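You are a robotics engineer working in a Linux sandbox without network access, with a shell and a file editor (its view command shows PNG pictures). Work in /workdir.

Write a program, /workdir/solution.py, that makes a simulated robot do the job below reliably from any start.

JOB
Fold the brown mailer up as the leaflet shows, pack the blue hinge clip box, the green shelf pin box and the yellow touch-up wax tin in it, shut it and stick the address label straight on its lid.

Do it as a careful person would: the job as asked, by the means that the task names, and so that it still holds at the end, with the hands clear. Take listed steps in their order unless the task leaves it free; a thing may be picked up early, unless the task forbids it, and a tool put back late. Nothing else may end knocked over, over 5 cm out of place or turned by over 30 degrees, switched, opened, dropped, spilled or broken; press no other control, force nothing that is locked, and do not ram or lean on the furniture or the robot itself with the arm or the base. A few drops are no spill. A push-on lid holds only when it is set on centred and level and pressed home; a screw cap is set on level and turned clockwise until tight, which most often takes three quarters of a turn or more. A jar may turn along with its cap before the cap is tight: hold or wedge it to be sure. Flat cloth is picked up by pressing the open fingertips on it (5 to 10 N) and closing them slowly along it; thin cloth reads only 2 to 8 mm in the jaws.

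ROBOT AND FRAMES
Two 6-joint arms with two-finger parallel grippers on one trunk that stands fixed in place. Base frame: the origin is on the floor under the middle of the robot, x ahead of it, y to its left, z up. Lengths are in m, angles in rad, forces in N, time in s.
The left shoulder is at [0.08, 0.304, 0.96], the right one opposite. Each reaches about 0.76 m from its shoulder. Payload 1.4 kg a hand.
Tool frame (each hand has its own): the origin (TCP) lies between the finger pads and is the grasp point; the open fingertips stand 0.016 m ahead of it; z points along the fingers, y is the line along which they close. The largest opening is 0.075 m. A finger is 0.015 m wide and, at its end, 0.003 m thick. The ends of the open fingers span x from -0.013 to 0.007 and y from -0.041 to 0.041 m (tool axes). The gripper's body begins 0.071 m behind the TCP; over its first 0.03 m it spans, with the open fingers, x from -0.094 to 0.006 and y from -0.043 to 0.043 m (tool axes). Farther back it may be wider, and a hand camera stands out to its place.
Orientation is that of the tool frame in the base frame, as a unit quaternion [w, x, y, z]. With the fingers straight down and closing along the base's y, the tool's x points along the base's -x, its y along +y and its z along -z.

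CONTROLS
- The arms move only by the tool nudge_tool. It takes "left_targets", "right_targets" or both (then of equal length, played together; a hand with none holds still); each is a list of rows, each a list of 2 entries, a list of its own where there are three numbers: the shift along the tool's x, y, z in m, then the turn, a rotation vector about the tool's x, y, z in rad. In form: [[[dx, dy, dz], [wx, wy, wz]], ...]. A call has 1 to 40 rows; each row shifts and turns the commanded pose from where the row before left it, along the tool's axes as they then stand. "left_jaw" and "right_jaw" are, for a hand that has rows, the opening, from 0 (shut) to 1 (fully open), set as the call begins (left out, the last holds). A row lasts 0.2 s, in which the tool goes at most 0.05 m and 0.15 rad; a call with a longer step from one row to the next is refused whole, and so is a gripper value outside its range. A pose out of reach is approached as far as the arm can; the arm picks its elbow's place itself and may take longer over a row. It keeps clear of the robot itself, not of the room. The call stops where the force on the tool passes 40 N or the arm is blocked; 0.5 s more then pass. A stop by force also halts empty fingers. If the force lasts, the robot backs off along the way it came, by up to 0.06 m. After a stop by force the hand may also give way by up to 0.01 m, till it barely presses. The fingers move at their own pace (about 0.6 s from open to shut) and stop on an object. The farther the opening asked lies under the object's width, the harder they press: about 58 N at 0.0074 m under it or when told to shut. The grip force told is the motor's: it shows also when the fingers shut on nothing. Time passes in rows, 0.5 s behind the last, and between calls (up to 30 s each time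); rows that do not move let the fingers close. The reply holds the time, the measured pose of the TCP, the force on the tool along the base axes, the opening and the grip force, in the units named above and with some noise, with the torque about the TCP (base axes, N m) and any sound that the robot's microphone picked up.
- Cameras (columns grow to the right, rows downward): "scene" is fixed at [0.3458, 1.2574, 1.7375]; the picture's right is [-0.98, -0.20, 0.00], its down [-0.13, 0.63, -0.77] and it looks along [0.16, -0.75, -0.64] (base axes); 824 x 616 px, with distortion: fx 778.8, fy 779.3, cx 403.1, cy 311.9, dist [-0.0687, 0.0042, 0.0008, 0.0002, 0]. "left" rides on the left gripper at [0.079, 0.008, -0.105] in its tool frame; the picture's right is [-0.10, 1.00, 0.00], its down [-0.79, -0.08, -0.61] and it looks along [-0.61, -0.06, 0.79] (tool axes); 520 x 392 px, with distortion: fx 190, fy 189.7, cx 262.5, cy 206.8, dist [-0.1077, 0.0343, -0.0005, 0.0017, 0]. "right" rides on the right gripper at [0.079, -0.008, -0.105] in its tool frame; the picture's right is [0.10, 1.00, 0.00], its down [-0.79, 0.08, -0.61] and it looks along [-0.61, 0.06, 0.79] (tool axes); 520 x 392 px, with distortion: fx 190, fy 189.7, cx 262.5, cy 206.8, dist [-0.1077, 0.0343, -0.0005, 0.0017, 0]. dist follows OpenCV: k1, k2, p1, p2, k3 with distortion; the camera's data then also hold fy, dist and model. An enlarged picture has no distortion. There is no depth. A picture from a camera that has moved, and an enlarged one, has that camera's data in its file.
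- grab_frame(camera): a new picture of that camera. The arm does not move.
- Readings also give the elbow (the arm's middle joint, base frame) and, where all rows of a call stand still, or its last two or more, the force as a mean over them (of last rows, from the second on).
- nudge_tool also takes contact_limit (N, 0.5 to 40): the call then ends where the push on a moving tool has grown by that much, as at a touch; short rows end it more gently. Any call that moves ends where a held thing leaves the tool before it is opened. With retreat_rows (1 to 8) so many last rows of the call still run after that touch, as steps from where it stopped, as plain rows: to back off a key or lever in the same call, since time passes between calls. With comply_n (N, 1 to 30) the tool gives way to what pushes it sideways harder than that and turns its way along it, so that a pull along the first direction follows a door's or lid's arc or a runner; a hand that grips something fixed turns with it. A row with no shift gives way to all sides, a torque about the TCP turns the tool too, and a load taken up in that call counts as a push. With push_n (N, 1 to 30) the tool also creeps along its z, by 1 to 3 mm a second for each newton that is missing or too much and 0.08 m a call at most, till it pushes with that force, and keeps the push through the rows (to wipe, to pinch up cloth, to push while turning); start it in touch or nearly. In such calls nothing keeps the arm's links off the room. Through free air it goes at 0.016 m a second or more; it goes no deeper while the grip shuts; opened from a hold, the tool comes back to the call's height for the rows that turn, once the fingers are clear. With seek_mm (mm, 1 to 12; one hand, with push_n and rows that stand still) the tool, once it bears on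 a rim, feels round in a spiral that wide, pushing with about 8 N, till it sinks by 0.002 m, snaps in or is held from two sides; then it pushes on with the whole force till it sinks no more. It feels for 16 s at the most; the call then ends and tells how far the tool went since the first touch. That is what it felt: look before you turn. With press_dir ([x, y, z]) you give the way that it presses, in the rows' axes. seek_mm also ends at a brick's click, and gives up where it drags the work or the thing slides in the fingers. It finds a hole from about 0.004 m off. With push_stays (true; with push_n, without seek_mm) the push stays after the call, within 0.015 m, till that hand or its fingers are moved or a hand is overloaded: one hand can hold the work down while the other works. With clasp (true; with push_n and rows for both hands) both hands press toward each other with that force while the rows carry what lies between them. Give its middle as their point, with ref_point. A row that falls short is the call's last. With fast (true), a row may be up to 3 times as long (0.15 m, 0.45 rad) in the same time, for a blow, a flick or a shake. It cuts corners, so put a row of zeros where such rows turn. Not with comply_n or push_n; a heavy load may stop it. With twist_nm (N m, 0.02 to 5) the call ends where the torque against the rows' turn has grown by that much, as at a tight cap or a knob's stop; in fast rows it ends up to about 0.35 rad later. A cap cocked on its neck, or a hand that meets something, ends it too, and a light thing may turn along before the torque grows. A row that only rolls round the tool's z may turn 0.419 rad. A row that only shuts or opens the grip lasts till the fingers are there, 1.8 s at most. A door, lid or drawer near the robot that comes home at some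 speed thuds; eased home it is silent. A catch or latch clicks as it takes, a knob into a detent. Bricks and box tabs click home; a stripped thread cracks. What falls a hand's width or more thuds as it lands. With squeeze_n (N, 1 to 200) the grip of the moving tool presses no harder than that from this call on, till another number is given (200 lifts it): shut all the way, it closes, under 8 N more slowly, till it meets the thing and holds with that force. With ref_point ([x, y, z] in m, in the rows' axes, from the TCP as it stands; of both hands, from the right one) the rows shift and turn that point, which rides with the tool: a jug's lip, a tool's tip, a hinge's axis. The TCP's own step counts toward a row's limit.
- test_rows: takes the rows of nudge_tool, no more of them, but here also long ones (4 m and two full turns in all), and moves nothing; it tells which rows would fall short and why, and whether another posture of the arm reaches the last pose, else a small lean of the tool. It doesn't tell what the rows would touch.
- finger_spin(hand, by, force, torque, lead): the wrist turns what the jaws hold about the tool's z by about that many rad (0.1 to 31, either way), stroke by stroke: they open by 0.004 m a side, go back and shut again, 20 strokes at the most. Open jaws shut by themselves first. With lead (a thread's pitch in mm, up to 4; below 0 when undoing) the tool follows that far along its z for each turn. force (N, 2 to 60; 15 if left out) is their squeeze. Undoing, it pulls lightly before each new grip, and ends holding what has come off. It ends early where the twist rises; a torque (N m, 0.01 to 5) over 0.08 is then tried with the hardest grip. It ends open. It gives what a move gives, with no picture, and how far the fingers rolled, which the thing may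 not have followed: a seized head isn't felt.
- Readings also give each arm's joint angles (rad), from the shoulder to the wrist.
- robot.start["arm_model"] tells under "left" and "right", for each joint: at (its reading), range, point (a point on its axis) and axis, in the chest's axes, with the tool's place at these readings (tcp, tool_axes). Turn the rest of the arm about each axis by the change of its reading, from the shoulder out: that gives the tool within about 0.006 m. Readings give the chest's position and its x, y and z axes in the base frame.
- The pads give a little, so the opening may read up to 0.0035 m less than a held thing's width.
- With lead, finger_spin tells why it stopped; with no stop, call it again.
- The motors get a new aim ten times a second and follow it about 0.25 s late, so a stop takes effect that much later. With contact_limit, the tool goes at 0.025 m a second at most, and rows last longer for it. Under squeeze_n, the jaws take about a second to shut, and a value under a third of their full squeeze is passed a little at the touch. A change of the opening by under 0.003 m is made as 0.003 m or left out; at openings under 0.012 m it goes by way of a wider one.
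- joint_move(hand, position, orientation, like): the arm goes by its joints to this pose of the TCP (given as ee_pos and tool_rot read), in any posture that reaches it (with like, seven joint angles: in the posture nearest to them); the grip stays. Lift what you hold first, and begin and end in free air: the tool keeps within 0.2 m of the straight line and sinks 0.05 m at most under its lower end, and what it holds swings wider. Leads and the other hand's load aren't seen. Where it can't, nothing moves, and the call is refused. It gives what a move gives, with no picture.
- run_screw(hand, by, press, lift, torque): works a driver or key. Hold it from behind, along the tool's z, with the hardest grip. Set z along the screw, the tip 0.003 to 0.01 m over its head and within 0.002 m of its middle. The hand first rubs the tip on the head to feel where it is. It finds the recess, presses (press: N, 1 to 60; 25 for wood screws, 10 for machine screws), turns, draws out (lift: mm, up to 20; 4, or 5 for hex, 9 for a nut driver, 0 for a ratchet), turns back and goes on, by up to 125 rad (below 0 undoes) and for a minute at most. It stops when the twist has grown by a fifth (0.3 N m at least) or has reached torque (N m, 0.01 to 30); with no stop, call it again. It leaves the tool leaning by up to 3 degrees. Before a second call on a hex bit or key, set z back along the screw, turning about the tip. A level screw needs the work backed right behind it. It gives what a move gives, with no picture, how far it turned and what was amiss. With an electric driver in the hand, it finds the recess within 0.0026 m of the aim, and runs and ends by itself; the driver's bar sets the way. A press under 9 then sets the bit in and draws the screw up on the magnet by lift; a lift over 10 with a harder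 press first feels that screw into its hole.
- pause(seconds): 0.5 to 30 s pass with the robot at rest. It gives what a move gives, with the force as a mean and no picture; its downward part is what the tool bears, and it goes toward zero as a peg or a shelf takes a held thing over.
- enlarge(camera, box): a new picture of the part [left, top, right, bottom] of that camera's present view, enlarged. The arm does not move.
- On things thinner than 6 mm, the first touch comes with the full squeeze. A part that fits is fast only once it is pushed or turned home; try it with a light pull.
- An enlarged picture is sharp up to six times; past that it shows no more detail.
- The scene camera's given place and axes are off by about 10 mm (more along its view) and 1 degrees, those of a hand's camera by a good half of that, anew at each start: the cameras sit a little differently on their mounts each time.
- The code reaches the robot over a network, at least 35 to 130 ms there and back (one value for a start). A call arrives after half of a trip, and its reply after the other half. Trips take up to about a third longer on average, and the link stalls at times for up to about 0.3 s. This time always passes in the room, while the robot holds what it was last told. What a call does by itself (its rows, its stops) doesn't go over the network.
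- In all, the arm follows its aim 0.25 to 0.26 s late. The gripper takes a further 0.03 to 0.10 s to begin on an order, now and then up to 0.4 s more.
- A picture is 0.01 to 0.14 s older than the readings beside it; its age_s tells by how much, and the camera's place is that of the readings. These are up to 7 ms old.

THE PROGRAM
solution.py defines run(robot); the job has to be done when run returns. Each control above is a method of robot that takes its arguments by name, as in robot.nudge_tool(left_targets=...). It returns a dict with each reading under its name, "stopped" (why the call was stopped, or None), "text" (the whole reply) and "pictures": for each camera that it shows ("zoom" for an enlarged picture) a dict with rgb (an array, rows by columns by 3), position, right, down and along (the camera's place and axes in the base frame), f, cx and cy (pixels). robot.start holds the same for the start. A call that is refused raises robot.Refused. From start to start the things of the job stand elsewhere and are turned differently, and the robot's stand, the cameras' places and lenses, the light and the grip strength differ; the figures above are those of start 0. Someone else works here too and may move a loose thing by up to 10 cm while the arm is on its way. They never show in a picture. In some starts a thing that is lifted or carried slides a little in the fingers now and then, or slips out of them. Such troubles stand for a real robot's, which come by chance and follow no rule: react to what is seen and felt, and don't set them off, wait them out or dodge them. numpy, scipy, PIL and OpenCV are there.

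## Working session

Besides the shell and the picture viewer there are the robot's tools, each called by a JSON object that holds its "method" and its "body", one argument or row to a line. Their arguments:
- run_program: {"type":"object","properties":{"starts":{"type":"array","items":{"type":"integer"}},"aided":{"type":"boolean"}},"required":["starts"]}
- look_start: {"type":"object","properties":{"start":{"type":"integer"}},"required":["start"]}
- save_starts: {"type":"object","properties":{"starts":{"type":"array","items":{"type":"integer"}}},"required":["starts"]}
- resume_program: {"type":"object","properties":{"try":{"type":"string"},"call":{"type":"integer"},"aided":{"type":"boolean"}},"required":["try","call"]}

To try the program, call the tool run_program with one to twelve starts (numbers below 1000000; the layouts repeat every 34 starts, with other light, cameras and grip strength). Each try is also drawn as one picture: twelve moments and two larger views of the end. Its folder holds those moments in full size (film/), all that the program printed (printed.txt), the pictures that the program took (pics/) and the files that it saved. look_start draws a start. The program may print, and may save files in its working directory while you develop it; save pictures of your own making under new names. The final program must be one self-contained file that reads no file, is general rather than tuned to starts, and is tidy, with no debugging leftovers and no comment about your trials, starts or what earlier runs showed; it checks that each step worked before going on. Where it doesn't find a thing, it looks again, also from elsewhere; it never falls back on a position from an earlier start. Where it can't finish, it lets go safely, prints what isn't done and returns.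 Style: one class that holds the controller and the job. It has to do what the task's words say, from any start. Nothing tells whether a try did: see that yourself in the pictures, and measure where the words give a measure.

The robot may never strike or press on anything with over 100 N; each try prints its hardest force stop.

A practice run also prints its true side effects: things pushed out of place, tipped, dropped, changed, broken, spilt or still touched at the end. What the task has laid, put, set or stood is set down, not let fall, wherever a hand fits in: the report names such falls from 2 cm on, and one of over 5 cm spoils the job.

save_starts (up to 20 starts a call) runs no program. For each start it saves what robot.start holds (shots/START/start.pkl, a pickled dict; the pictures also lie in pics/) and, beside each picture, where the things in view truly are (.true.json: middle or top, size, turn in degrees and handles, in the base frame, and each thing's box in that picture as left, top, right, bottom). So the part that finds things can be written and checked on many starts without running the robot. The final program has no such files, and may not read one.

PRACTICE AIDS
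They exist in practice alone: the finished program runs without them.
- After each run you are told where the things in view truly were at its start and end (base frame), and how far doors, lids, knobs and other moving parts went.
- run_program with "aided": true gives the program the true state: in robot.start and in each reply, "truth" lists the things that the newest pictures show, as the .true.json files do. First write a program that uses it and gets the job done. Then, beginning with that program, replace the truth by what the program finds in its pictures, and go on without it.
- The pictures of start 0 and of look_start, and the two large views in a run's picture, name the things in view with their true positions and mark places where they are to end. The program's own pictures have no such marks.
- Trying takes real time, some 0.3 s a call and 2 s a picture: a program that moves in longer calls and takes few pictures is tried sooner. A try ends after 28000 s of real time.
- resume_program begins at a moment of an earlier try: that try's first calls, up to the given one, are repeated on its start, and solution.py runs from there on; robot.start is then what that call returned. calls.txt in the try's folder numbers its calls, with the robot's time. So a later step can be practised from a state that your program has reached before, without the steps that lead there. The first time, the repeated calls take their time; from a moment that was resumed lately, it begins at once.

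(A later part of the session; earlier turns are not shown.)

```bash
cd /workdir && cat src/d_control.py
```

```text
# Where the right hand holds the base down while a wall is folded: out, y and the fingers' attitude.
WALL_HOLDS = {'back wall': (-0.01, -0.03, (80, 46, 80)), 'front wall': (0.035, 0.026, (30, 23, 88))}
# The wall's angle, the ear's angle and the fingers' slant while a wall is turned up; last, where it is let go.
WALL_STAGES = {'back wall': ((0, 42, 0), (45, 36, 10), (72, 18, 30), (92, 0, 35), (98, -13, 39), (66, 2, 37)),
               'front wall': ((0, 42, -10), (35, 38, 20), (60, 24, 42), (88, 2, 52), (100, -11, 50), (68, 0, 55))}

# The pushing finger's attitude (toward, tilt, roll) by the angle of the flap that it pushes.
FRONT_PUSH = ((20, 65, 25, 90), (60, 60, 32, 90), (90, 58, 42, 85), (105, 55, 45, 55), (120, 52, 45, 15),
              (135, 50, 45, -10), (150, 45, 44, -20))
ASIDE_TILTS = (25, 35, 12, 45, 0)
LABEL_LOOKOUTS = ((0.42, -0.27), (0.55, -0.3), (0.36, -0.15), (0.36, -0.4))
ITEM_LOOKOUTS = ((0.48, 0.4), (0.4, 0.55), (0.58, 0.3), (0.36, 0.25), (0.42, 0.05))


def scheduled(table, at):
    first, *others = np.transpose(table)
    return [np.interp(at, first, column) for column in others]


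class Unfinished(Exception):
    """A step could not be done."""


class MailerJob:
    """The two arms' controller and the job that it does."""

    def __init__(self, robot):
        self.robot, self.reading = robot, robot.start
        self.arms = {}
        for hand in HANDS:
            model = arm_model(robot.start['arm_model'][hand], np.array(robot.start['chest position']))
            self.arms[hand] = SimpleNamespace(model=model, offset=np.zeros(6), mount=np.eye(4), jaw=1.0)
            self.adopt(hand)
        self.scene_error = np.eye(4)
        self.box, self.angles = None, dict.fromkeys(NAMES[1:], 0.0)
        self.sightings, self.survey, self.clicks = [], [], 0
        self.trouble, self.carrying = None, False
        self.places, self.label, self.plan, self.wood = {}, None, None, None

    # ------------------------------------------------------------ moving

    def call(self, control, **arguments):
        reply = getattr(self.robot, control)(**arguments)
        if 'left_ee_pos' in reply:
            self.reading = reply
        self.clicks += sum(line.count('click') for line in reply['text'].splitlines() if line.startswith('heard'))
        return reply

    def read_joints(self, hand):
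        return np.array(self.reading[f'{hand}_joint angles'])[JOINTS]

    def read_pose(self, hand):
        w, x, y, z = self.reading[f'{hand}_tool_rot']
        return pose(Rotation.from_quat([x, y, z, w]).as_matrix(), self.reading[f'{hand}_ee_pos'])

    def correction(self, hand, q, offset):
        """What turns a pose reckoned from the motors into the true one."""
        model = self.arms[hand].model
        return forward(model, q + offset)[0] @ inverse(forward(model, q)[0])

    def torques(self, hand):
        """The joints' outside load, from how far they stand off their command."""
        arm, q = self.arms[hand], self.read_joints(hand)
        return STIFFNESS * (solve_joints(arm.model, arm.sent, q)[0] - q - arm.lag)

    def true_pose(self, hand):
        offset = self.arms[hand].offset - FLEX * self.torques(hand)
        return self.correction(hand, self.read_joints(hand), offset) @ self.read_pose(hand)

    def felt(self, hand):
        """The force with which the fingertip pushes."""
        M, J, _ = forward(self.arms[hand].model, self.read_joints(hand))
        J = J[:3] + np.cross(J[3:].T, M[:3, :3] @ TIP).T
        trust = 1 / (STIFFNESS * FRICTION_LAG)
        return np.linalg.lstsq(J.T * trust[:, None], trust * self.torques(hand), rcond=None)[0]

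    def adopt(self, hand):
        """Takes the hand's present pose as its aim, as the robot does after a stop."""
        arm = self.arms[hand]
        arm.sent, arm.lag, arm.force, arm.adrift = self.read_pose(hand), np.zeros(6), np.zeros(6), True
        arm.aim, arm.q = self.true_pose(hand), self.read_joints(hand) + arm.offset

    def command_for(self, hand, aim, force):
        """The pose to ask for so that the soft, sticky joints bring the fingertip to the aim and push with the force.

        The force has six entries: its last three are a torque about the fingertip.
        """
        arm = self.arms[hand]
        q, _ = solve_joints(arm.model, aim, arm.q)
        arm.lag = np.clip(arm.lag + 4 * (q - arm.q), -FRICTION_LAG, FRICTION_LAG)
        arm.q, arm.aim, arm.force = q, aim, force
        torque = forward(arm.model, q)[1].T @ np.r_[force[:3], force[3:] + np.cross(aim[:3, :3] @ TIP, force[:3])]
        asked = q - arm.offset + torque * (1 / STIFFNESS + FLEX) + arm.lag
        return forward(arm.model, np.clip(asked, arm.model.limits[:, 0] + 0.01, arm.model.limits[:, 1] - 0.01))[0]

    def go(self, paths, speed=0.22, jaws=None, still=0, **options):
        """Plays a path of poses, or of poses with forces, for each hand named. Tells whether it ran to its end."""
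        jaws, steps = jaws or {}, {}
        for hand in {**paths, **jaws}:
            arm, path = self.arms[hand], paths.get(hand, [])
            path = [(w, []) if isinstance(w, np.ndarray) else w for w in [(arm.aim, arm.force), *path]]
            steps[hand] = [(M, np.pad(force, (0, 6 - len(force)))) for M, force in path]
        legs = max(2, *map(len, steps.values()))
        steps = {hand: s + s[-1:] * (legs - len(s)) for hand, s in steps.items()}
        commands = []
        for i in range(legs - 1):
            need = max(max(far / speed, turn / 0.68, np.linalg.norm(s[i + 1][1] - s[i][1]) / 20)
                       for s in steps.values() for far, turn in [gap(s[i][0], s[i + 1][0])])
            count = max(1, int(np.ceil(need / 0.2 - 1e-6)))
            commands += [{hand: self.command_for(hand, between(s[i][0], s[i + 1][0], u), (1 - u) * s[i][1] + u * s[i + 1][1])
                          for hand, s in steps.items()} for u in np.arange(1, count + 1) / count]
        return self.send(commands + commands[-1:] * still, jaws, options)

    def in_rows(self, commands):
        """The commands with more put in between wherever a step is too long for one row."""
        rows, last = [], {hand: self.arms[hand].sent for hand in commands[0]}
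        for wanted in commands:
            parts = max(int(max((far + 0.016 * turn) / 0.049, turn / 0.148)) + 1
                        for hand in wanted for far, turn in [gap(last[hand], wanted[hand])])
            rows += [{hand: between(last[hand], M, (k + 1) / parts) for hand, M in wanted.items()} for k in range(parts)]
            last = wanted
        return rows

    def send(self, commands, jaws, options):
        """Plays the commands. Card that comes off the fingers stops a call; then the rest is played on."""
        for hand, jaw in jaws.items():
            self.arms[hand].jaw = float(np.clip(jaw, 0, 1))
        orders, slips = {f'{hand}_jaw': self.arms[hand].jaw for hand in jaws}, 0
        while commands:
            commands, arguments = self.in_rows(commands), {**options, **orders}
            for hand in commands[0]:
                poses = [self.arms[hand].sent] + [row[hand] for row in commands[:40]]
                shifts = [inverse(a) @ b for a, b in zip(poses, poses[1:])]
                arguments[f'{hand}_targets'] = [[d[:3, 3].tolist(), rlog(d[:3, :3]).tolist()] for d in shifts]
                self.arms[hand].sent = poses[-1]
            reply, orders = self.call('nudge_tool', **arguments), {}
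            self.trouble = reply['stopped'] or ('out of reach' if 'hand out of reach' in reply['text'] else None)
            if not self.trouble:
                commands = commands[40:]
                continue
            reset = [hand for hand in HANDS if reply['stopped'] or f'{hand} hand out of reach' in reply['text']]
            resting = {hand: self.arms[hand].sent for hand in reset if hand not in commands[0]}
            for hand in reset:
                self.arms[hand].sent, self.arms[hand].adrift = self.read_pose(hand), True
            row = re.search(r'stopped in row (\d+)', reply['text'])
            if 'left the tool' in self.trouble and not self.carrying and slips < 4:
                slips += 1
                commands = [{**resting, **c} for c in commands[min(int(row[1]) if row else 1, len(commands)) - 1:]]
                continue
            for hand in commands[0]:
                sent = self.arms[hand].sent
                self.adopt(hand)
                self.arms[hand].sent = sent
            if resting:
                trouble = self.trouble
                self.send([resting], {}, {})
                self.trouble = trouble
            return False
        return True

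    def anchor(self, hand):
        """In free air: gives the robot an absolute aim again after a stop has left it in doubt."""
        arm = self.arms[hand]
        if arm.adrift:
            x, y, z, w = Rotation.from_matrix(arm.sent[:3, :3]).as_quat().tolist()
            self.call('joint_move', hand=hand, position=arm.sent[:3, 3].tolist(), orientation=[w, x, y, z])
            arm.adrift = False

    def wait(self, seconds):
        self.call('pause', seconds=float(seconds))

    def within_reach(self, hand, aim):
        """The aim, leant away from the shoulder about its fingertip as far as the arm's length asks for."""
        model, tip = self.arms[hand].model, apply(aim, TIP)
        across = np.cross(unit((tip - model.points[0]) * [1, 1, 0]), UP)
        q = model.at
        for _ in range(12):
            q, error = solve_joints(model, aim, np.where(np.arange(6) == 2, np.maximum(q, 0.7), q), 0.05)
            lack = 0.52 * (np.cos(q[2] / 2) - np.cos(STRAIGHTEST / 2)) + error
            if lack < 0.001:
                break
            aim = tip_at(tip, rexp(across * min(lack / 0.25, 0.15)) @ aim[:3, :3])
        return aim

    def settle(self, hands, most=10, rounds=3, close=0.002, along=(1, 1, 1)):
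        """Takes up the load that keeps the fingertips off their aims. Tells how far off they still are."""
        counted = self.box[:3, :3] * along @ self.box[:3, :3].T
        for left in range(rounds, -1, -1):
            off = {hand: counted @ (apply(self.arms[hand].aim, TIP) - apply(self.true_pose(hand), TIP)) for hand in hands}
            worst = max(map(np.linalg.norm, off.values()))
            if worst < close or not left:
                return worst
            paths = {}
            for hand in hands:
                arm = self.arms[hand]
                M, J, _ = forward(arm.model, arm.q)
                J = J[:3] + np.cross(J[3:].T, M[:3, :3] @ TIP).T
                more = np.pad(counted @ np.linalg.solve(J * (1 / STIFFNESS + FLEX) @ J.T, off[hand]), (0, 3))
                paths[hand] = [(arm.aim, np.clip(arm.force + more, np.minimum(arm.force, -most), np.maximum(arm.force, most)))]
            self.go(paths, still=1)

    # ------------------------------------------------------------ seeing

    def view_of(self, camera, picture):
        view = make_view(picture)
        view.camera = camera
        if camera in HANDS:
            view.q, view.sag = self.read_joints(camera), FLEX * self.torques(camera) * self.arms[camera].force.any()
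        return self.corrected(view)

    def corrected(self, view):
        if view.camera in HANDS:
            arm = self.arms[view.camera]
            view.pose = view.prior = self.correction(view.camera, view.q, arm.offset - view.sag) @ view.told @ arm.mount
        else:
            view.pose = view.prior = self.scene_error @ view.told
        return view

    def look(self, camera):
        return self.view_of(camera, self.call('grab_frame', camera=camera)['pictures'][camera])

    def track(self, spans=None, cameras=HANDS):
        """Brings the box's pose and the angles of the creases named up to date from new pictures."""
        fit = measure_mailer([self.look(c) for c in cameras], self.box, self.angles, spans or {})
        if fit.score > 0.42:
            self.box, self.angles = fit.box, fit.angles
        return fit

    def watch(self, spans=None, cameras=HANDS):
        """Tracks the box; where it is not seen in its place, both hands look for it from above."""
        if self.track(spans, cameras).score > 0.42:
            return
        for height in (0.2, 0.26):
            self.park(*HANDS)
            self.go({hand: [self.spot(hand, 0.16, -0.07, height, 20, 15, 30)] for hand in HANDS}, still=2)
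            fit = search_mailer([self.look(hand) for hand in HANDS], self.box, self.angles, spans or {})
            self.log(f'search {fit.score:.2f} {fit.count:.0f}')
            if fit.score > 0.42:
                self.box, self.angles = fit.box, fit.angles
                self.park(*HANDS)
                return self.track(spans)
        raise Unfinished('the mailer is not to be seen')

    def recognise(self, guesses, free, cameras):
        """The one of the guessed sets of fold angles that fits new pictures best, refined."""
        views = [self.look(c) for c in cameras]
        return max((fit_mailer(views, self.box, {**self.angles, **guess}, free, (0.008, 0.06)) for guess in guesses),
                   key=evidence).angles

    def note_sighting(self, view, slack):
        """Measures where a hand's camera stands to the flat blank."""
        fit = fit_mailer([view], self.box, {}, box_slack=(1e-5, 1e-5), camera_slack=slack)
        if fit.score < 0.5:
            fit = locate_blank(view)
            view.prior = self.box @ inverse(fit.box) @ fit.poses[0]
            if gap(view.prior, view.told)[1] > 0.3:
                return
        else:
            view.prior = fit.poses[0]
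        fit = fit_mailer([view], self.box, {}, box_slack=(1e-5, 1e-5), camera_slack=(0.05, 0.2), widths=(3, 2, 1.5, 1.5))
        if fit.score > 0.48 and fit.count > 60:
            lever = apply(view.pose, [0, 0, 0.15]) - view.pose[:3, 3]
            swing = np.block([[np.eye(3), np.cross(np.eye(3), lever).T * -1], [np.zeros((3, 3)), np.eye(3)]])
            doubt = fit.covariance[3:, 3:] + swing @ np.diag(np.repeat([0.0007, 0.002], 3) ** 2) @ swing.T
            self.sightings.append(SimpleNamespace(hand=view.camera, q=view.q, told=view.told, box=self.box, pose=view.pose,
                                                  weight=np.linalg.inv(np.linalg.cholesky(doubt))))

    def solve_calibration(self):
        """Finds the joints' offsets, the cameras' mounting errors and the blank's pose that explain the sightings."""
        spread = np.r_[np.tile([0.01, 0.015, 0.02, 0.04, 0.04, 0.04, 0.006, 0.006, 0.008, 0.012, 0.012, 0.012], 2),
                       0.1, 0.1, 0.5]

        def unpack(x):
            hands = {hand: (p[:6], pose(rexp(p[9:]), p[6:9])) for hand, p in zip(HANDS, x[:24].reshape(2, 12))}
            return hands, pose(rexp(UP * x[26]) @ self.box[:3, :3], self.box[:3, 3] + [*x[24:26], 0])

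        def misfits(x):
            hands, box = unpack(x)
            out = []
            for s in self.sightings:
                offset, mount = hands[s.hand]
                camera = s.box @ inverse(box) @ self.correction(s.hand, s.q, offset) @ s.told @ mount
                out.append(s.weight @ np.r_[camera[:3, 3] - s.pose[:3, 3], rlog(camera[:3, :3] @ s.pose[:3, :3].T)])
            return np.array(out)

        x = np.zeros(27)
        while self.sightings:
            x = least_squares(lambda x: np.r_[misfits(x).ravel(), x / spread], x, x_scale=spread, loss='soft_l1',
                              f_scale=2, max_nfev=15, ftol=1e-4).x
            errors = np.linalg.norm(misfits(x), axis=1)
            if errors.max() < 7:
                break
            del self.sightings[errors.argmax()]
        hands, self.box = unpack(x)
        for hand, arm in self.arms.items():
            arm.q = arm.q - arm.offset + hands[hand][0]
            arm.offset, arm.mount = hands[hand]
            arm.aim = forward(arm.model, arm.q)[0]
        self.misfit = errors

    def find_blank(self, views):
        fits = [locate_blank(view) for view in views]
        support = [sum((g.score - 0.3) * g.count for g in fits if np.less(gap(f.box, g.box), (0.07, 0.2)).all())
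                   + 0.1 * f.score * f.count for f in fits]
        best = fits[int(np.argmax(support))]
        return best.box if best.score > 0.48 and best.count > 100 else None

    def survey_pose(self, hand, middle, toward, tilt, roll, x, out, height):
        s = -SIDE[hand]
        R = axes(lean(-s * toward, tilt), turn_z(s * roll) @ [-1, 0, 0])
        return tip_at([x, middle + s * out, BENCH + height], R)

    def calibrate(self):
        self.box = self.find_blank([self.view_of(c, p) for c, p in self.robot.start['pictures'].items()])
        x, middle = 0.41, np.clip(self.box[1, 3], -0.05, 0.1)
        for hand in HANDS:
            self.anchor(hand)
        stations = ((0, 10, 0, 0.03, 0.22, 0.22), (0, 0, -70, -0.03, 0.18, 0.15), (90, 35, -60, 0, 0.1, 0.12),
                    (90, 42, 0, 0.02, 0.08, 0.12), (0, 5, 25, 0.0, 0.12, 0.13), (20, 35, 0, 0.1, 0.11, 0.2),
                    (0, 10, -25, 0.03, 0.3, 0.2))
        for i, (toward, tilt, roll, dx, out, height) in enumerate(stations):
            self.go({hand: [self.survey_pose(hand, middle, toward, tilt, roll, x + dx, out, height)] for hand in HANDS},
                    still=2)
            for hand in HANDS:
                view = self.look(hand)
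                self.survey.append(view)
                self.note_sighting(view, (0.015, 0.06) if i < 2 else (0.008, 0.03))
            self.solve_calibration()
```

```bash
cd /workdir && cat src/e_fold.py
```

```text
    # ------------------------------------------------------------ sliding the mailer

    def upright(self, hand, p, force=(0, 0, 0)):
        return self.within_reach(hand, tip_at(p, axes(-UP, [-1, 0, 0]))), np.array(force, float)

    def drag(self, points, goal, press=9):
        """Presses a fingertip of each hand on the given point of the card and moves both till the box is at the goal."""
        def at(hand, box, z, force=(0, 0, 0)):
            return self.upright(hand, apply(box, [*points[hand], z]), force)
        self.go({h: [at(h, self.box, 0.1), at(h, self.box, 0.015)] for h in HANDS}, jaws={h: 0 for h in HANDS})
        turn, shift = wrap(heading_of(goal) - heading_of(self.box)), goal[:3, 3] - self.box[:3, 3]
        stages = [pose(turn_z(turn * u) @ self.box[:3, :3], self.box[:3, 3] + shift * u) for u in np.linspace(0, 1, 6)]
        paths = {}
        for h in HANDS:
            pulls = [0.52 * press * unit(apply(b, [*points[h], 0]) - apply(a, [*points[h], 0]) + 1e-9)
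                     for a, b in zip(stages, stages[1:])]
            paths[h] = [at(h, self.box, CARD, -UP * press), at(h, self.box, CARD, pulls[0] - UP * press)]
            paths[h] += [at(h, box, CARD, pull - UP * press) for box, pull in zip(stages[1:], pulls)]
        self.go(paths, speed=0.07, still=1)
        self.settle(HANDS, 7, 2, 0.006, (1, 1, 0))
        self.box = goal
        for h in HANDS: self.log('dragged', h)
        self.go({h: [at(h, goal, CARD), at(h, goal, 0.02), at(h, goal, 0.13)] for h in HANDS}, still=1)

    def bring_blank(self, goal):
        """Drags the flat blank to the goal, turning it by an eighth of a turn at the most in one go."""
        for _ in range(7):
            far, turn = gap(self.box, goal)
            if far < 0.012 and turn < 0.05:
                return
            stop = between(self.box, goal, min(1, 0.8 / turn))
            across = between(self.box, stop, 0.5)[1, :2]
            self.drag({hand: -0.1 * SIDE[hand] * across for hand in HANDS}, stop)
            self.watch()
        raise Unfinished('the blank does not slide to its place')

    # ------------------------------------------------------------ folding

    def spot(self, hand, out, y, z, toward=0, tilt=0, roll=0, force=(0, 0, 0)):
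        """A fingertip's pose and force in the box frame, X counted toward the hand's own side.

        The fingers lean by tilt, inward at toward 0 and to the back at 90. Roll swings the camera outward.
        """
        flip = np.array([SIDE[hand], 1, 1])
        camera = turn_z(roll) @ [0, -1, 0] if np.isscalar(roll) else np.array(roll)
        R = axes(lean(180 - toward, tilt) * flip, camera * flip)
        return self.within_reach(hand, self.box @ tip_at(flip * [out, y, z], R)), self.box[:3, :3] @ (flip * force)

    def tip(self, hand):
        return apply(inverse(self.box) @ self.true_pose(hand), TIP) * [SIDE[hand], 1, 1]

    def lookout(self, hand):
        return self.spot(hand, 0.13, -0.03, 0.16, 20, 22, 30)

    def shifted(self, hand, place, out=0.0, y=0.0, z=0.0):
        M = place[0] if isinstance(place, tuple) else place
        return self.within_reach(hand, pose(p=self.box[:3, :3] @ [SIDE[hand] * out, y, z]) @ M)

    def backed(self, hand, by):
        return self.arms[hand].aim @ pose(p=[0, 0, -by])

    def pressing(self, hand, out, y, toward, tilt, roll, force=(0, 0, -16)):
        """The way down to the card and the press that holds it on the bench."""
        z = CARD + 0.004 * cos_sin(tilt)[1]
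        return [self.spot(hand, out, y, z + 0.012, toward, tilt, roll), self.spot(hand, out, y, z, toward, tilt, roll),
                self.spot(hand, out, y, z, toward, tilt, roll, force)]

    def unpress(self, hand):
        """Takes a pressing hand off the card; the jaws part a little, since the card may cling to their tips."""
        self.go({hand: [self.arms[hand].aim, self.backed(hand, 0.008)]}, speed=0.05)
        self.go({hand: [self.backed(hand, 0.003)]}, jaws={hand: 0.15}, still=1)

    def lift_rim(self, hand, crease, outward, width, angle, push, attitude, dwell=0, fade=0.6):
        """Presses the outer finger's pad against the rim of a flap that lies flat, and carries it up by friction."""
        crease, outward, half = np.array(crease), np.array(outward), self.arms[hand].jaw * OPENING / 2

        def at(r, z, inward=0.0, up=0.0):
            M, force = self.spot(hand, *(crease + r * outward), z, *attitude, force=(*(-inward * outward), up))
            return M @ pose(p=[0, half * np.sign(M[2, 1]), 0]), force

        def pad():
            M = inverse(self.box) @ self.true_pose(hand)
            p = apply(M, TIP - [0, half * np.sign(M[2, 1]), 0])
            return (p[:2] * [SIDE[hand], 1] - crease) @ outward, p[2]
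        self.go({hand: [at(width + 0.009, 0.012)]}, speed=0.1)
        self.go({hand: [at(width + 0.007, 0, 0, -2.5)]}, speed=0.05)
        z = np.clip(pad()[1], -0.003, 0.001)
        self.go({hand: [at(width, z, 3, -2.5), at(width, z, push + 1, -2)]}, speed=0.03)
        self.log(f'rim {np.multiply(pad(), 1e3).round(1)}', hand)
        radius = np.clip(pad()[0], width - 0.006, width + 0.006)
        self.go({hand: [at(radius * c, z + radius * s, push * (1 - fade * s), c - (1 - fade / 1.2) * push * s)
                        for c, s in map(cos_sin, np.linspace(0, angle, 7)[1:])]}, speed=0.05, still=dwell)
        self.log(f'lifted {np.multiply(pad(), 1e3).round(1)}', hand)
        c, s = cos_sin(angle)
        self.go({hand: [at(radius * c + 0.002, z + radius * s), at(width + 0.006, z + radius * s + 0.005)]}, speed=0.1)
        self.log('left', hand)

    def hold_down(self, hand, out, y, attitude):
        path = self.pressing(hand, out, y, *attitude)
        if self.arms[hand].force.any():
            if gap(self.arms[hand].aim, path[-1][0])[0] < 0.012 and gap(self.arms[hand].aim, path[-1][0])[1] < 0.15:
                return
            self.leave(hand)
        self.go({hand: [self.shifted(hand, path[0], z=0.06)]}, jaws={hand: 0})
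        self.go({hand: path}, speed=0.1)

    def fold_wall(self, wall):
        """Stands the front or the back wall up: by its left ear at first, then by pushing it far over."""
        ear = f'left {wall.split()[0]} ear'
        for _ in range(9):
            angle = self.angles[wall]
            if angle > 73:
                return
            if angle < 25 and self.angles[ear] < 11:
                self.lift_ear(wall)
            else:
                self.hold_down('right', *WALL_HOLDS[wall])
                if angle < 40 or self.angles[ear] > 6:
                    self.raise_wall(wall, ear)
                else:
                    (self.push_back_wall if wall == 'back wall' else self.push_front_wall)()
            self.park('left')
            self.watch({wall: (0, 110), ear: (-10, 50)}, ['left'])
        raise Unfinished(f'the {wall} does not stand')

    def lift_ear(self, wall):
        """Gives the wall's left ear a first bend, so that a finger can get under it."""
        hand, way = 'left', 1 if wall == 'back wall' else -1
        self.hold_down('right', -0.005, 0.02 * way, (-15, 25, 50) if way > 0 else (20, 25, 70))
        self.go({hand: [self.spot(hand, 0.16, 0.08 * way, 0.05, 0, 13, 0)]}, jaws={hand: 0.5})
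        self.lift_rim(hand, (EAR_X, 0.08 * way), (1, 0), 0.0523, 48, 5, (0, 13, 0), 3)
        self.go({hand: [self.spot(hand, 0.17, 0.08 * way, 0.07, 0, 13, 0)]})

    def ear_grip(self, hand, wall, angle, ear, slant):
        """The pose in which the jaws pinch the wall's ear at these fold angles, slanting toward the wall's crease."""
        flip, way = np.array([SIDE[hand], 1, 1]), -1 if wall == 'front wall' else 1
        (c, s), (ce, se), (cs, ss) = cos_sin(angle), cos_sin(ear), cos_sin(slant)
        radial = np.array([0, way * c, s])
        outward = np.array([ce, -way * s * se, c * se])
        R = axes(-(cs * outward + ss * radial) * flip, way * (ss * outward - cs * radial) * flip)
        p = np.array([EAR_X, way * WALL_Y, CARD / 2]) + 0.031 * radial + 0.035 * outward
        return self.box @ tip_at(p * flip, R, np.array([-0.002, 0, 0.006]))

    def pinches(self, hand):
        """Whether there is card between the shut jaws."""
        return self.reading[f'{hand}_gripper_width'] > 0.001

    def follow(self, hand, poses, **options):
        """Goes through the poses, taking the path up again where loose card has slipped in the jaws."""
        if not self.go({hand: poses}, **options):
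            self.go({hand: poses[-1:]}, **options)

    def raise_wall(self, wall, ear):
        """Takes the ear between the jaws, turns the wall up by it and bends the ear back into the wall's plane."""
        hand, angle, (*stages, rest) = 'left', self.angles[wall], WALL_STAGES[wall]
        if angle > 25:
            stages = [(angle, self.angles[ear] + 5, rest[2])] + [s for s in stages if s[0] > 80]
        grip = self.ear_grip(hand, wall, *stages[0])
        before = grip @ pose(p=[0, 0, -0.04]) if angle > 25 else self.shifted(hand, grip, 0.048)
        self.go({hand: [self.shifted(hand, before, 0.012, 0, 0.04)]}, jaws={hand: 0.3})
        self.go({hand: [before]}, speed=0.1)
        self.go({hand: [grip]}, speed=0.06)
        self.go({}, jaws={hand: 0}, still=6, squeeze_n=20)
        for a, b in zip(stages, stages[1:]):
            self.follow(hand, [self.ear_grip(hand, wall, *u) for u in np.linspace(a, b, 5)[1:]])
        self.wait(9)
        self.log('dwelt', hand)
        self.follow(hand, [self.ear_grip(hand, wall, *u) for u in np.linspace(stages[-1], rest, 4)[1:]])
        self.go({}, jaws={hand: 0.35}, still=2, squeeze_n=200)
        self.go({hand: [self.backed(hand, 0.04), self.shifted(hand, self.backed(hand, 0.04), z=0.04),
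                        self.spot(hand, 0.18, -0.03, 0.14, 10, 25, 10)]})
        self.angles.update({wall: 52, ear: 0})

    def overbend(self, hand, at, start, angle, stiffness, dwell=8):
        """Pushes a flap from its start far beyond where it is to rest, and keeps it there till the crease has set."""
        for a0, a1 in zip(*(lambda a: (a, a[1:]))(np.linspace(start, angle, 4))):
            self.go({hand: [at(a, push=stiffness * min(a - start, 70)) for a in np.linspace(a0, a1, 5)[1:]]}, speed=0.06)
            self.log(f'push {a1:.0f}', hand)
        self.settle([hand], 110 * stiffness)
        self.log('settled', hand)
        self.wait(dwell)
        self.log('dwelt', hand)
        self.go({hand: [at(a, push=stiffness * p) for a, p in ((angle - 20, 35), (angle - 45, 7))]}, speed=0.08)

    def push_back_wall(self, angle=148):
        hand, start = 'left', self.angles['back wall']

        def at(a, off=0.0, out=None, push=0.0):
            (c, s), u = cos_sin(a), np.clip((a - 70) / 70, 0, 1)
            y, z = WALL_Y + 0.046 * c + (off + 0.007) * s, CARD / 2 + 0.046 * s - (off + 0.007) * c
            return self.spot(hand, out or 0.082 - 0.012 * u, y, z, -8, 63 - 23 * u, 0, (0, -push * s, push * c))
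        first = at(start, 0.012, 0.17)
        self.go({hand: [self.shifted(hand, first, z=z) for z in (0.06, 0)]}, jaws={hand: 0})
        self.go({hand: [at(start, 0.012)]}, speed=0.07)
        self.overbend(hand, at, start, angle, 0.075)
        last = at(88, 0.015, 0.17)
        self.go({hand: [at(88, 0.015), last, self.shifted(hand, last, z=0.07)]})
        self.angles['back wall'] = 85

    def push_front_wall(self, angle=148):
        hand, start = 'left', self.angles['front wall']

        def at(a, off=0.0, push=0.0):
            c, s = cos_sin(a)
            y = WALL_Y + max(0.046 * c + 0.007 * s, 0.0585 * c + 0.003) if a < 90 else WALL_Y + 0.046 * c + 0.007 * s
            return self.spot(hand, 0.05, -y - off, max(CARD / 2 + 0.046 * s - 0.007 * c, 0.004),
                             *scheduled(FRONT_PUSH, a), (0, push * max(s, c), push * c))
        first = at(start, 0.012)
        self.go({hand: [self.shifted(hand, first, z=0.05)]}, jaws={hand: 0})
        self.go({hand: [first]}, speed=0.1)
        self.log('behind', hand)
        self.overbend(hand, at, start, angle, 0.07)
        last = at(88, 0.015)
        self.go({hand: [last, self.shifted(hand, last, 0.03, 0, 0.06)]})
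        self.angles['front wall'] = 85

    def squeeze_flap(self, hand, place, rows, sweep=True):
        """Slides the parted jaws in astride a panel, sweeping its flap along, and squeezes the flap flat to the panel.

        place(past, across, push) is the fingertips' pose so far past the crease and so far to the side it folds to.
        """
        opening = 0.038
        inside = opening / 2 - 0.004
        first = -0.02 - opening / 2 if sweep else inside
        self.go({hand: [self.shifted(hand, place(-0.06, first, 0), z=z) for z in (0.06, 0.009)]}, jaws={hand: opening / OPENING})
        self.go({hand: [place(*u) for u in ((-0.042, first, 0), (-0.038, 0, 0), (-0.025, inside, 1), (-0.005, inside, 2),
                                            (0.015, inside, 2.5))]}, speed=0.06, still=1)
        self.settle([hand], 6, close=0.003)
        self.log('deep', hand)
        self.go({hand: [place(0.015, 0.004, 1.5)]}, speed=0.02, jaws={hand: 0}, still=rows, squeeze_n=15)
        self.log(f'shut {self.reading[hand + "_gripper_width"]}', hand)
        out = [place(past, inside, 0) for past in (0.005, -0.035, -0.055)]
        self.go({hand: out[:2] + [self.shifted(hand, out[2], z=z) for z in (0.034, 0.07)]}, speed=0.1,
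                jaws={hand: opening / OPENING}, squeeze_n=200)

    def squeeze_ear(self, hand, end, rows):
        name, way = f'{hand} {end} ear', 1 if end == 'back' else -1

        def place(past, across, push):
            return self.spot(hand, EAR_X - past, way * (WALL_Y - across), 0.026, 0, *((44, -87) if way > 0 else (38, -82)),
                             (-push, 0, 0))
        self.squeeze_flap(hand, place, rows, self.angles[name] < 40)
        self.angles[name] = 86

    def fold_ears(self, hand):
        for end in ('back', 'front'):
            name, rows = f'{hand} {end} ear', 6
            for _ in range(4):
                if self.angles[name] > 77:
                    break
                self.hold_down(OTHER[hand], 0.045, 0, (10, 23, 88))
                self.squeeze_ear(hand, end, rows)
                self.park(hand)
                self.watch({name: (-10, 120), f'{end} wall': (50, 100)}, [hand])
                rows += 10
            else:
                raise Unfinished(f'the {name} does not stay in')
        self.park(*HANDS)

    def astride(self, hand, out, z, tilt, slant, force=(0, 0, 0), y=-0.008, half=0.0):
        """A pose whose jaws close across the side wall. The point given lies half outside of their middle."""
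        (c, s), (cs, ss) = cos_sin(tilt), cos_sin(slant)
        toward, total = np.degrees(np.arctan2(ss, s * cs)), np.degrees(np.arccos(c * cs))
        return self.spot(hand, out - half * c, y, z + half * s, toward, total, 0, force)

    def lift_side(self, hand):
        self.go({hand: [self.spot(hand, 0.215, 0, 0.1, 0, 13, 0)]}, jaws={hand: 0.5})
        self.lift_rim(hand, ((TOP_X + INNER_X) / 2, 0), (1, 0), 0.06, 62, 7.5, (0, 13, 0), 6, 0.2)
        self.go({hand: [self.spot(hand, 0.225, 0, 0.1, 0, 13, 0)]})

    def raise_side(self, hand):
        """Takes the inner wall between the jaws and draws the side up by it, so that the outer wall's crease sets."""
        def at(outer, inner, off=0.0, up=0.0, push=0.0):
            (c, s), (ci, si) = cos_sin(outer), cos_sin(inner)
            return self.astride(hand, OUTER_X + 0.0626 * c + 0.035 * ci + off, CARD / 2 + 0.0626 * s + 0.035 * si + up,
                                90 - inner, 15, (-push * s, 0, 0), -0.02)
        self.go({hand: [at(0, 42, 0.055, 0.07)]}, jaws={hand: 0.4})
        self.go({hand: [at(0, 42, 0.052, -0.008), at(0, 42, 0.02, -0.008), at(4, 42, -0.005, -0.003)]}, speed=0.07)
        self.log('around', hand)
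        self.go({hand: [at(6, 44)]}, jaws={hand: 0}, still=6, squeeze_n=20)
        self.log(f'shut {self.reading[hand + "_gripper_width"]}', hand)
        held = self.pinches(hand)
        if held:
            self.follow(hand, [at(*u, push=2.2) for u in np.linspace((6, 44), (88, 92), 7)[1:]], speed=0.1)
            self.wait(8)
            self.log(f'dwelt {self.reading[hand + "_gripper_width"]}', hand)
            self.follow(hand, [at(*u) for u in np.linspace((88, 92), (56, 66), 4)[1:]], speed=0.1)
        self.go({}, jaws={hand: 0.35}, still=2, squeeze_n=200)
        self.go({hand: [self.backed(hand, 0.05), self.shifted(hand, self.backed(hand, 0.05), z=0.03)]})
        return held

    def roll_side(self, hand):
        """One finger backs the outer wall while the other rolls the inner wall over; then the palm presses its tabs home."""
        opening, face, foot, clicks = 0.048, OUTER_X + CARD / 2, 0.09, self.clicks

        def at(out, z, tilt, slant, force=(0, 0, 0), half=opening / 2):
            return self.astride(hand, out, z, tilt, slant, force, np.interp(slant, (25, 50), (-0.008, 0.026)), half)

        def palm(z, rub, push):
            M, force = at(foot, z, 0, 50, (7, 0, -rub), -0.009)
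            return M, np.r_[force - UP * push, np.cross(M[:3, :3] @ (PALM_EDGE - TIP), -UP * push)]
        self.go({hand: [at(0.235, 0.15, 45, 10), at(0.235, 0.03, 45, 10)]}, jaws={hand: opening / OPENING})
        self.go({hand: [at(0.19, 0.03, 45, 20, (-1, 0, 0)), at(0.135, 0.042, 45, 36, (-2, 0, 0))]}, speed=0.07)
        self.log('over', hand)
        self.follow(hand, [at(face, 0.04, 45, 42, (-3, 0, -1))], speed=0.05, still=1)
        self.follow(hand, [at(face, *u, (-2.5, 0, -1.5)) for u in ((0.038, 30, 46), (0.036, 15, 49), (0.036, 0, 50))],
                    speed=0.04, still=1)
        self.log('rolled', hand)
        self.follow(hand, [at(face, 0.03, 0, 50, (0, 0, -1), 0.005)], speed=0.02, jaws={hand: 0}, still=7, squeeze_n=35)
        self.log(f'shut {self.reading[hand + "_gripper_width"]} {self.reading[hand + "_grasp_force"]}', hand)
        self.go({hand: [at(face, 0.03, 0, 50, (6, 0, -1), 0.005)]})
        self.follow(hand, [palm(0.03, 1, 0)], speed=0.02, jaws={hand: 0.24}, still=1, squeeze_n=200)
        self.follow(hand, [palm(0.015, 4, 2)], speed=0.02, still=1)
        self.log('rubbed', hand)
        for push in (8, 14, 19):
            if self.clicks - clicks >= 2 or not self.go({hand: [palm(0.013, 3, push)]}, speed=0.02, still=2):
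                break
            self.log(f'palm {push}', hand)
        self.follow(hand, [at(face, 0.014, 0, 50, half=0.005)], jaws={hand: 0.4}, still=2)
        self.go({hand: [at(face, 0.08, 0, 45, half=0.005)]}, speed=0.12)
        return self.clicks - clicks >= 2

    def seat_tabs(self, hand):
        """Presses on the rolled wall's top, harder and harder, till both of its tabs have clicked home."""
        def at(z, push=0):
            return self.spot(hand, 0.094, 0, z, 0, 5, 85, (0, 0, -push))
        self.go({hand: [at(0.12), at(0.08)]}, jaws={hand: 0.5}, still=1)
        self.settle([hand], 3, 1)
        clicks = self.clicks
        for push in (3, 12, 19, 25, 31):
            self.go({hand: [at(0.063, push)]}, speed=0.03, still=2)
            self.log(f'seat {push}', hand)
            if self.clicks - clicks >= 2 and push > 15:
                break
        self.go({hand: [at(0.063), at(0.09)]})
        return self.clicks - clicks >= 2

    def fold_side(self, hand):
        """Lifts, raises and rolls the side wall; the jaws' width and the tabs' clicks tell how far it has got."""
        outer, top, inner = (f'{hand} {part}' for part in ('outer wall', 'wall top', 'inner wall'))
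        for _ in range(4):
            self.hold_down(OTHER[hand], 0.015, -0.01, (60, 29, 0))
            self.lift_side(hand)
            if self.raise_side(hand):
                break
            self.park(hand)
            self.watch({inner: (0, 40)}, [hand])
        else:
            raise Unfinished(f'the {hand} side wall does not come up')
        for _ in range(3):
            self.hold_down(OTHER[hand], 0.015, -0.01, (60, 29, 0))
            locked = self.roll_side(hand)
            self.park(hand)
            if not locked:
                guesses = [dict(zip((outer, top, inner), guess)) for guess in ((90, 72, 108), (50, 42, 63), (45, 3, 9))]
                if self.recognise(guesses, {outer: 10, top: 3, inner: 10}, [hand])[outer] > 78:
                    self.leave(OTHER[hand])
                    locked = self.seat_tabs(hand)
            if locked:
                self.angles.update({outer: 90, top: 81, inner: 99, 'front wall': 88, 'back wall': 88,
                                    f'{hand} front ear': 90, f'{hand} back ear': 90})
                return self.park(*HANDS)
        raise Unfinished(f'the {hand} side wall is not locked')

    def slide(self, goal):
        """Takes the front wall between the jaws and slides the box to the goal."""
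        hand = 'left' if goal[1, 3] + self.box[1, 3] > 0 else 'right'

        def at(z):
            return self.spot(hand, 0.045, -WALL_Y - 0.003, z, 0, 12, 90)
        for _ in range(3):
            self.watch()
            if np.less(gap(self.box, goal), (0.012, 0.07)).all():
                return
            beside = self.spot(OTHER[hand], 0.2 + max(0, SIDE[hand] * (goal[1, 3] - self.box[1, 3])), -0.03, 0.18, 20, 22, 30)
            self.go({OTHER[hand]: [beside]})
            self.pinch(hand, [at(0.12), at(0.08)], at(0.036))
            start, path = self.box, []
            for u in np.linspace(0, 1, 5)[1:]:
                self.box = between(start, goal, u)
                path.append(at(0.036))
            self.follow(hand, path, speed=0.08, still=1)
            self.log('slid', hand)
            self.let_go(hand, [at(0.1)])
            self.park(*HANDS)
        self.watch()

    def leave(self, hand):
        """Takes a hand that holds the box down off it."""
        if self.pinches(hand):
            self.let_go(hand, [])
        else:
            self.unpress(hand)
        self.go({hand: [self.backed(hand, 0.07), self.lookout(hand)]}, still=1)

    def park(self, *hands):
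        """Takes the hands to where their cameras overlook the box."""
        for hand in hands:
            if self.arms[hand].force[2] < -10:
                self.leave(hand)
        self.go({hand: [self.lookout(hand)] for hand in hands}, still=1)
        for hand in hands:
            self.anchor(hand)
```

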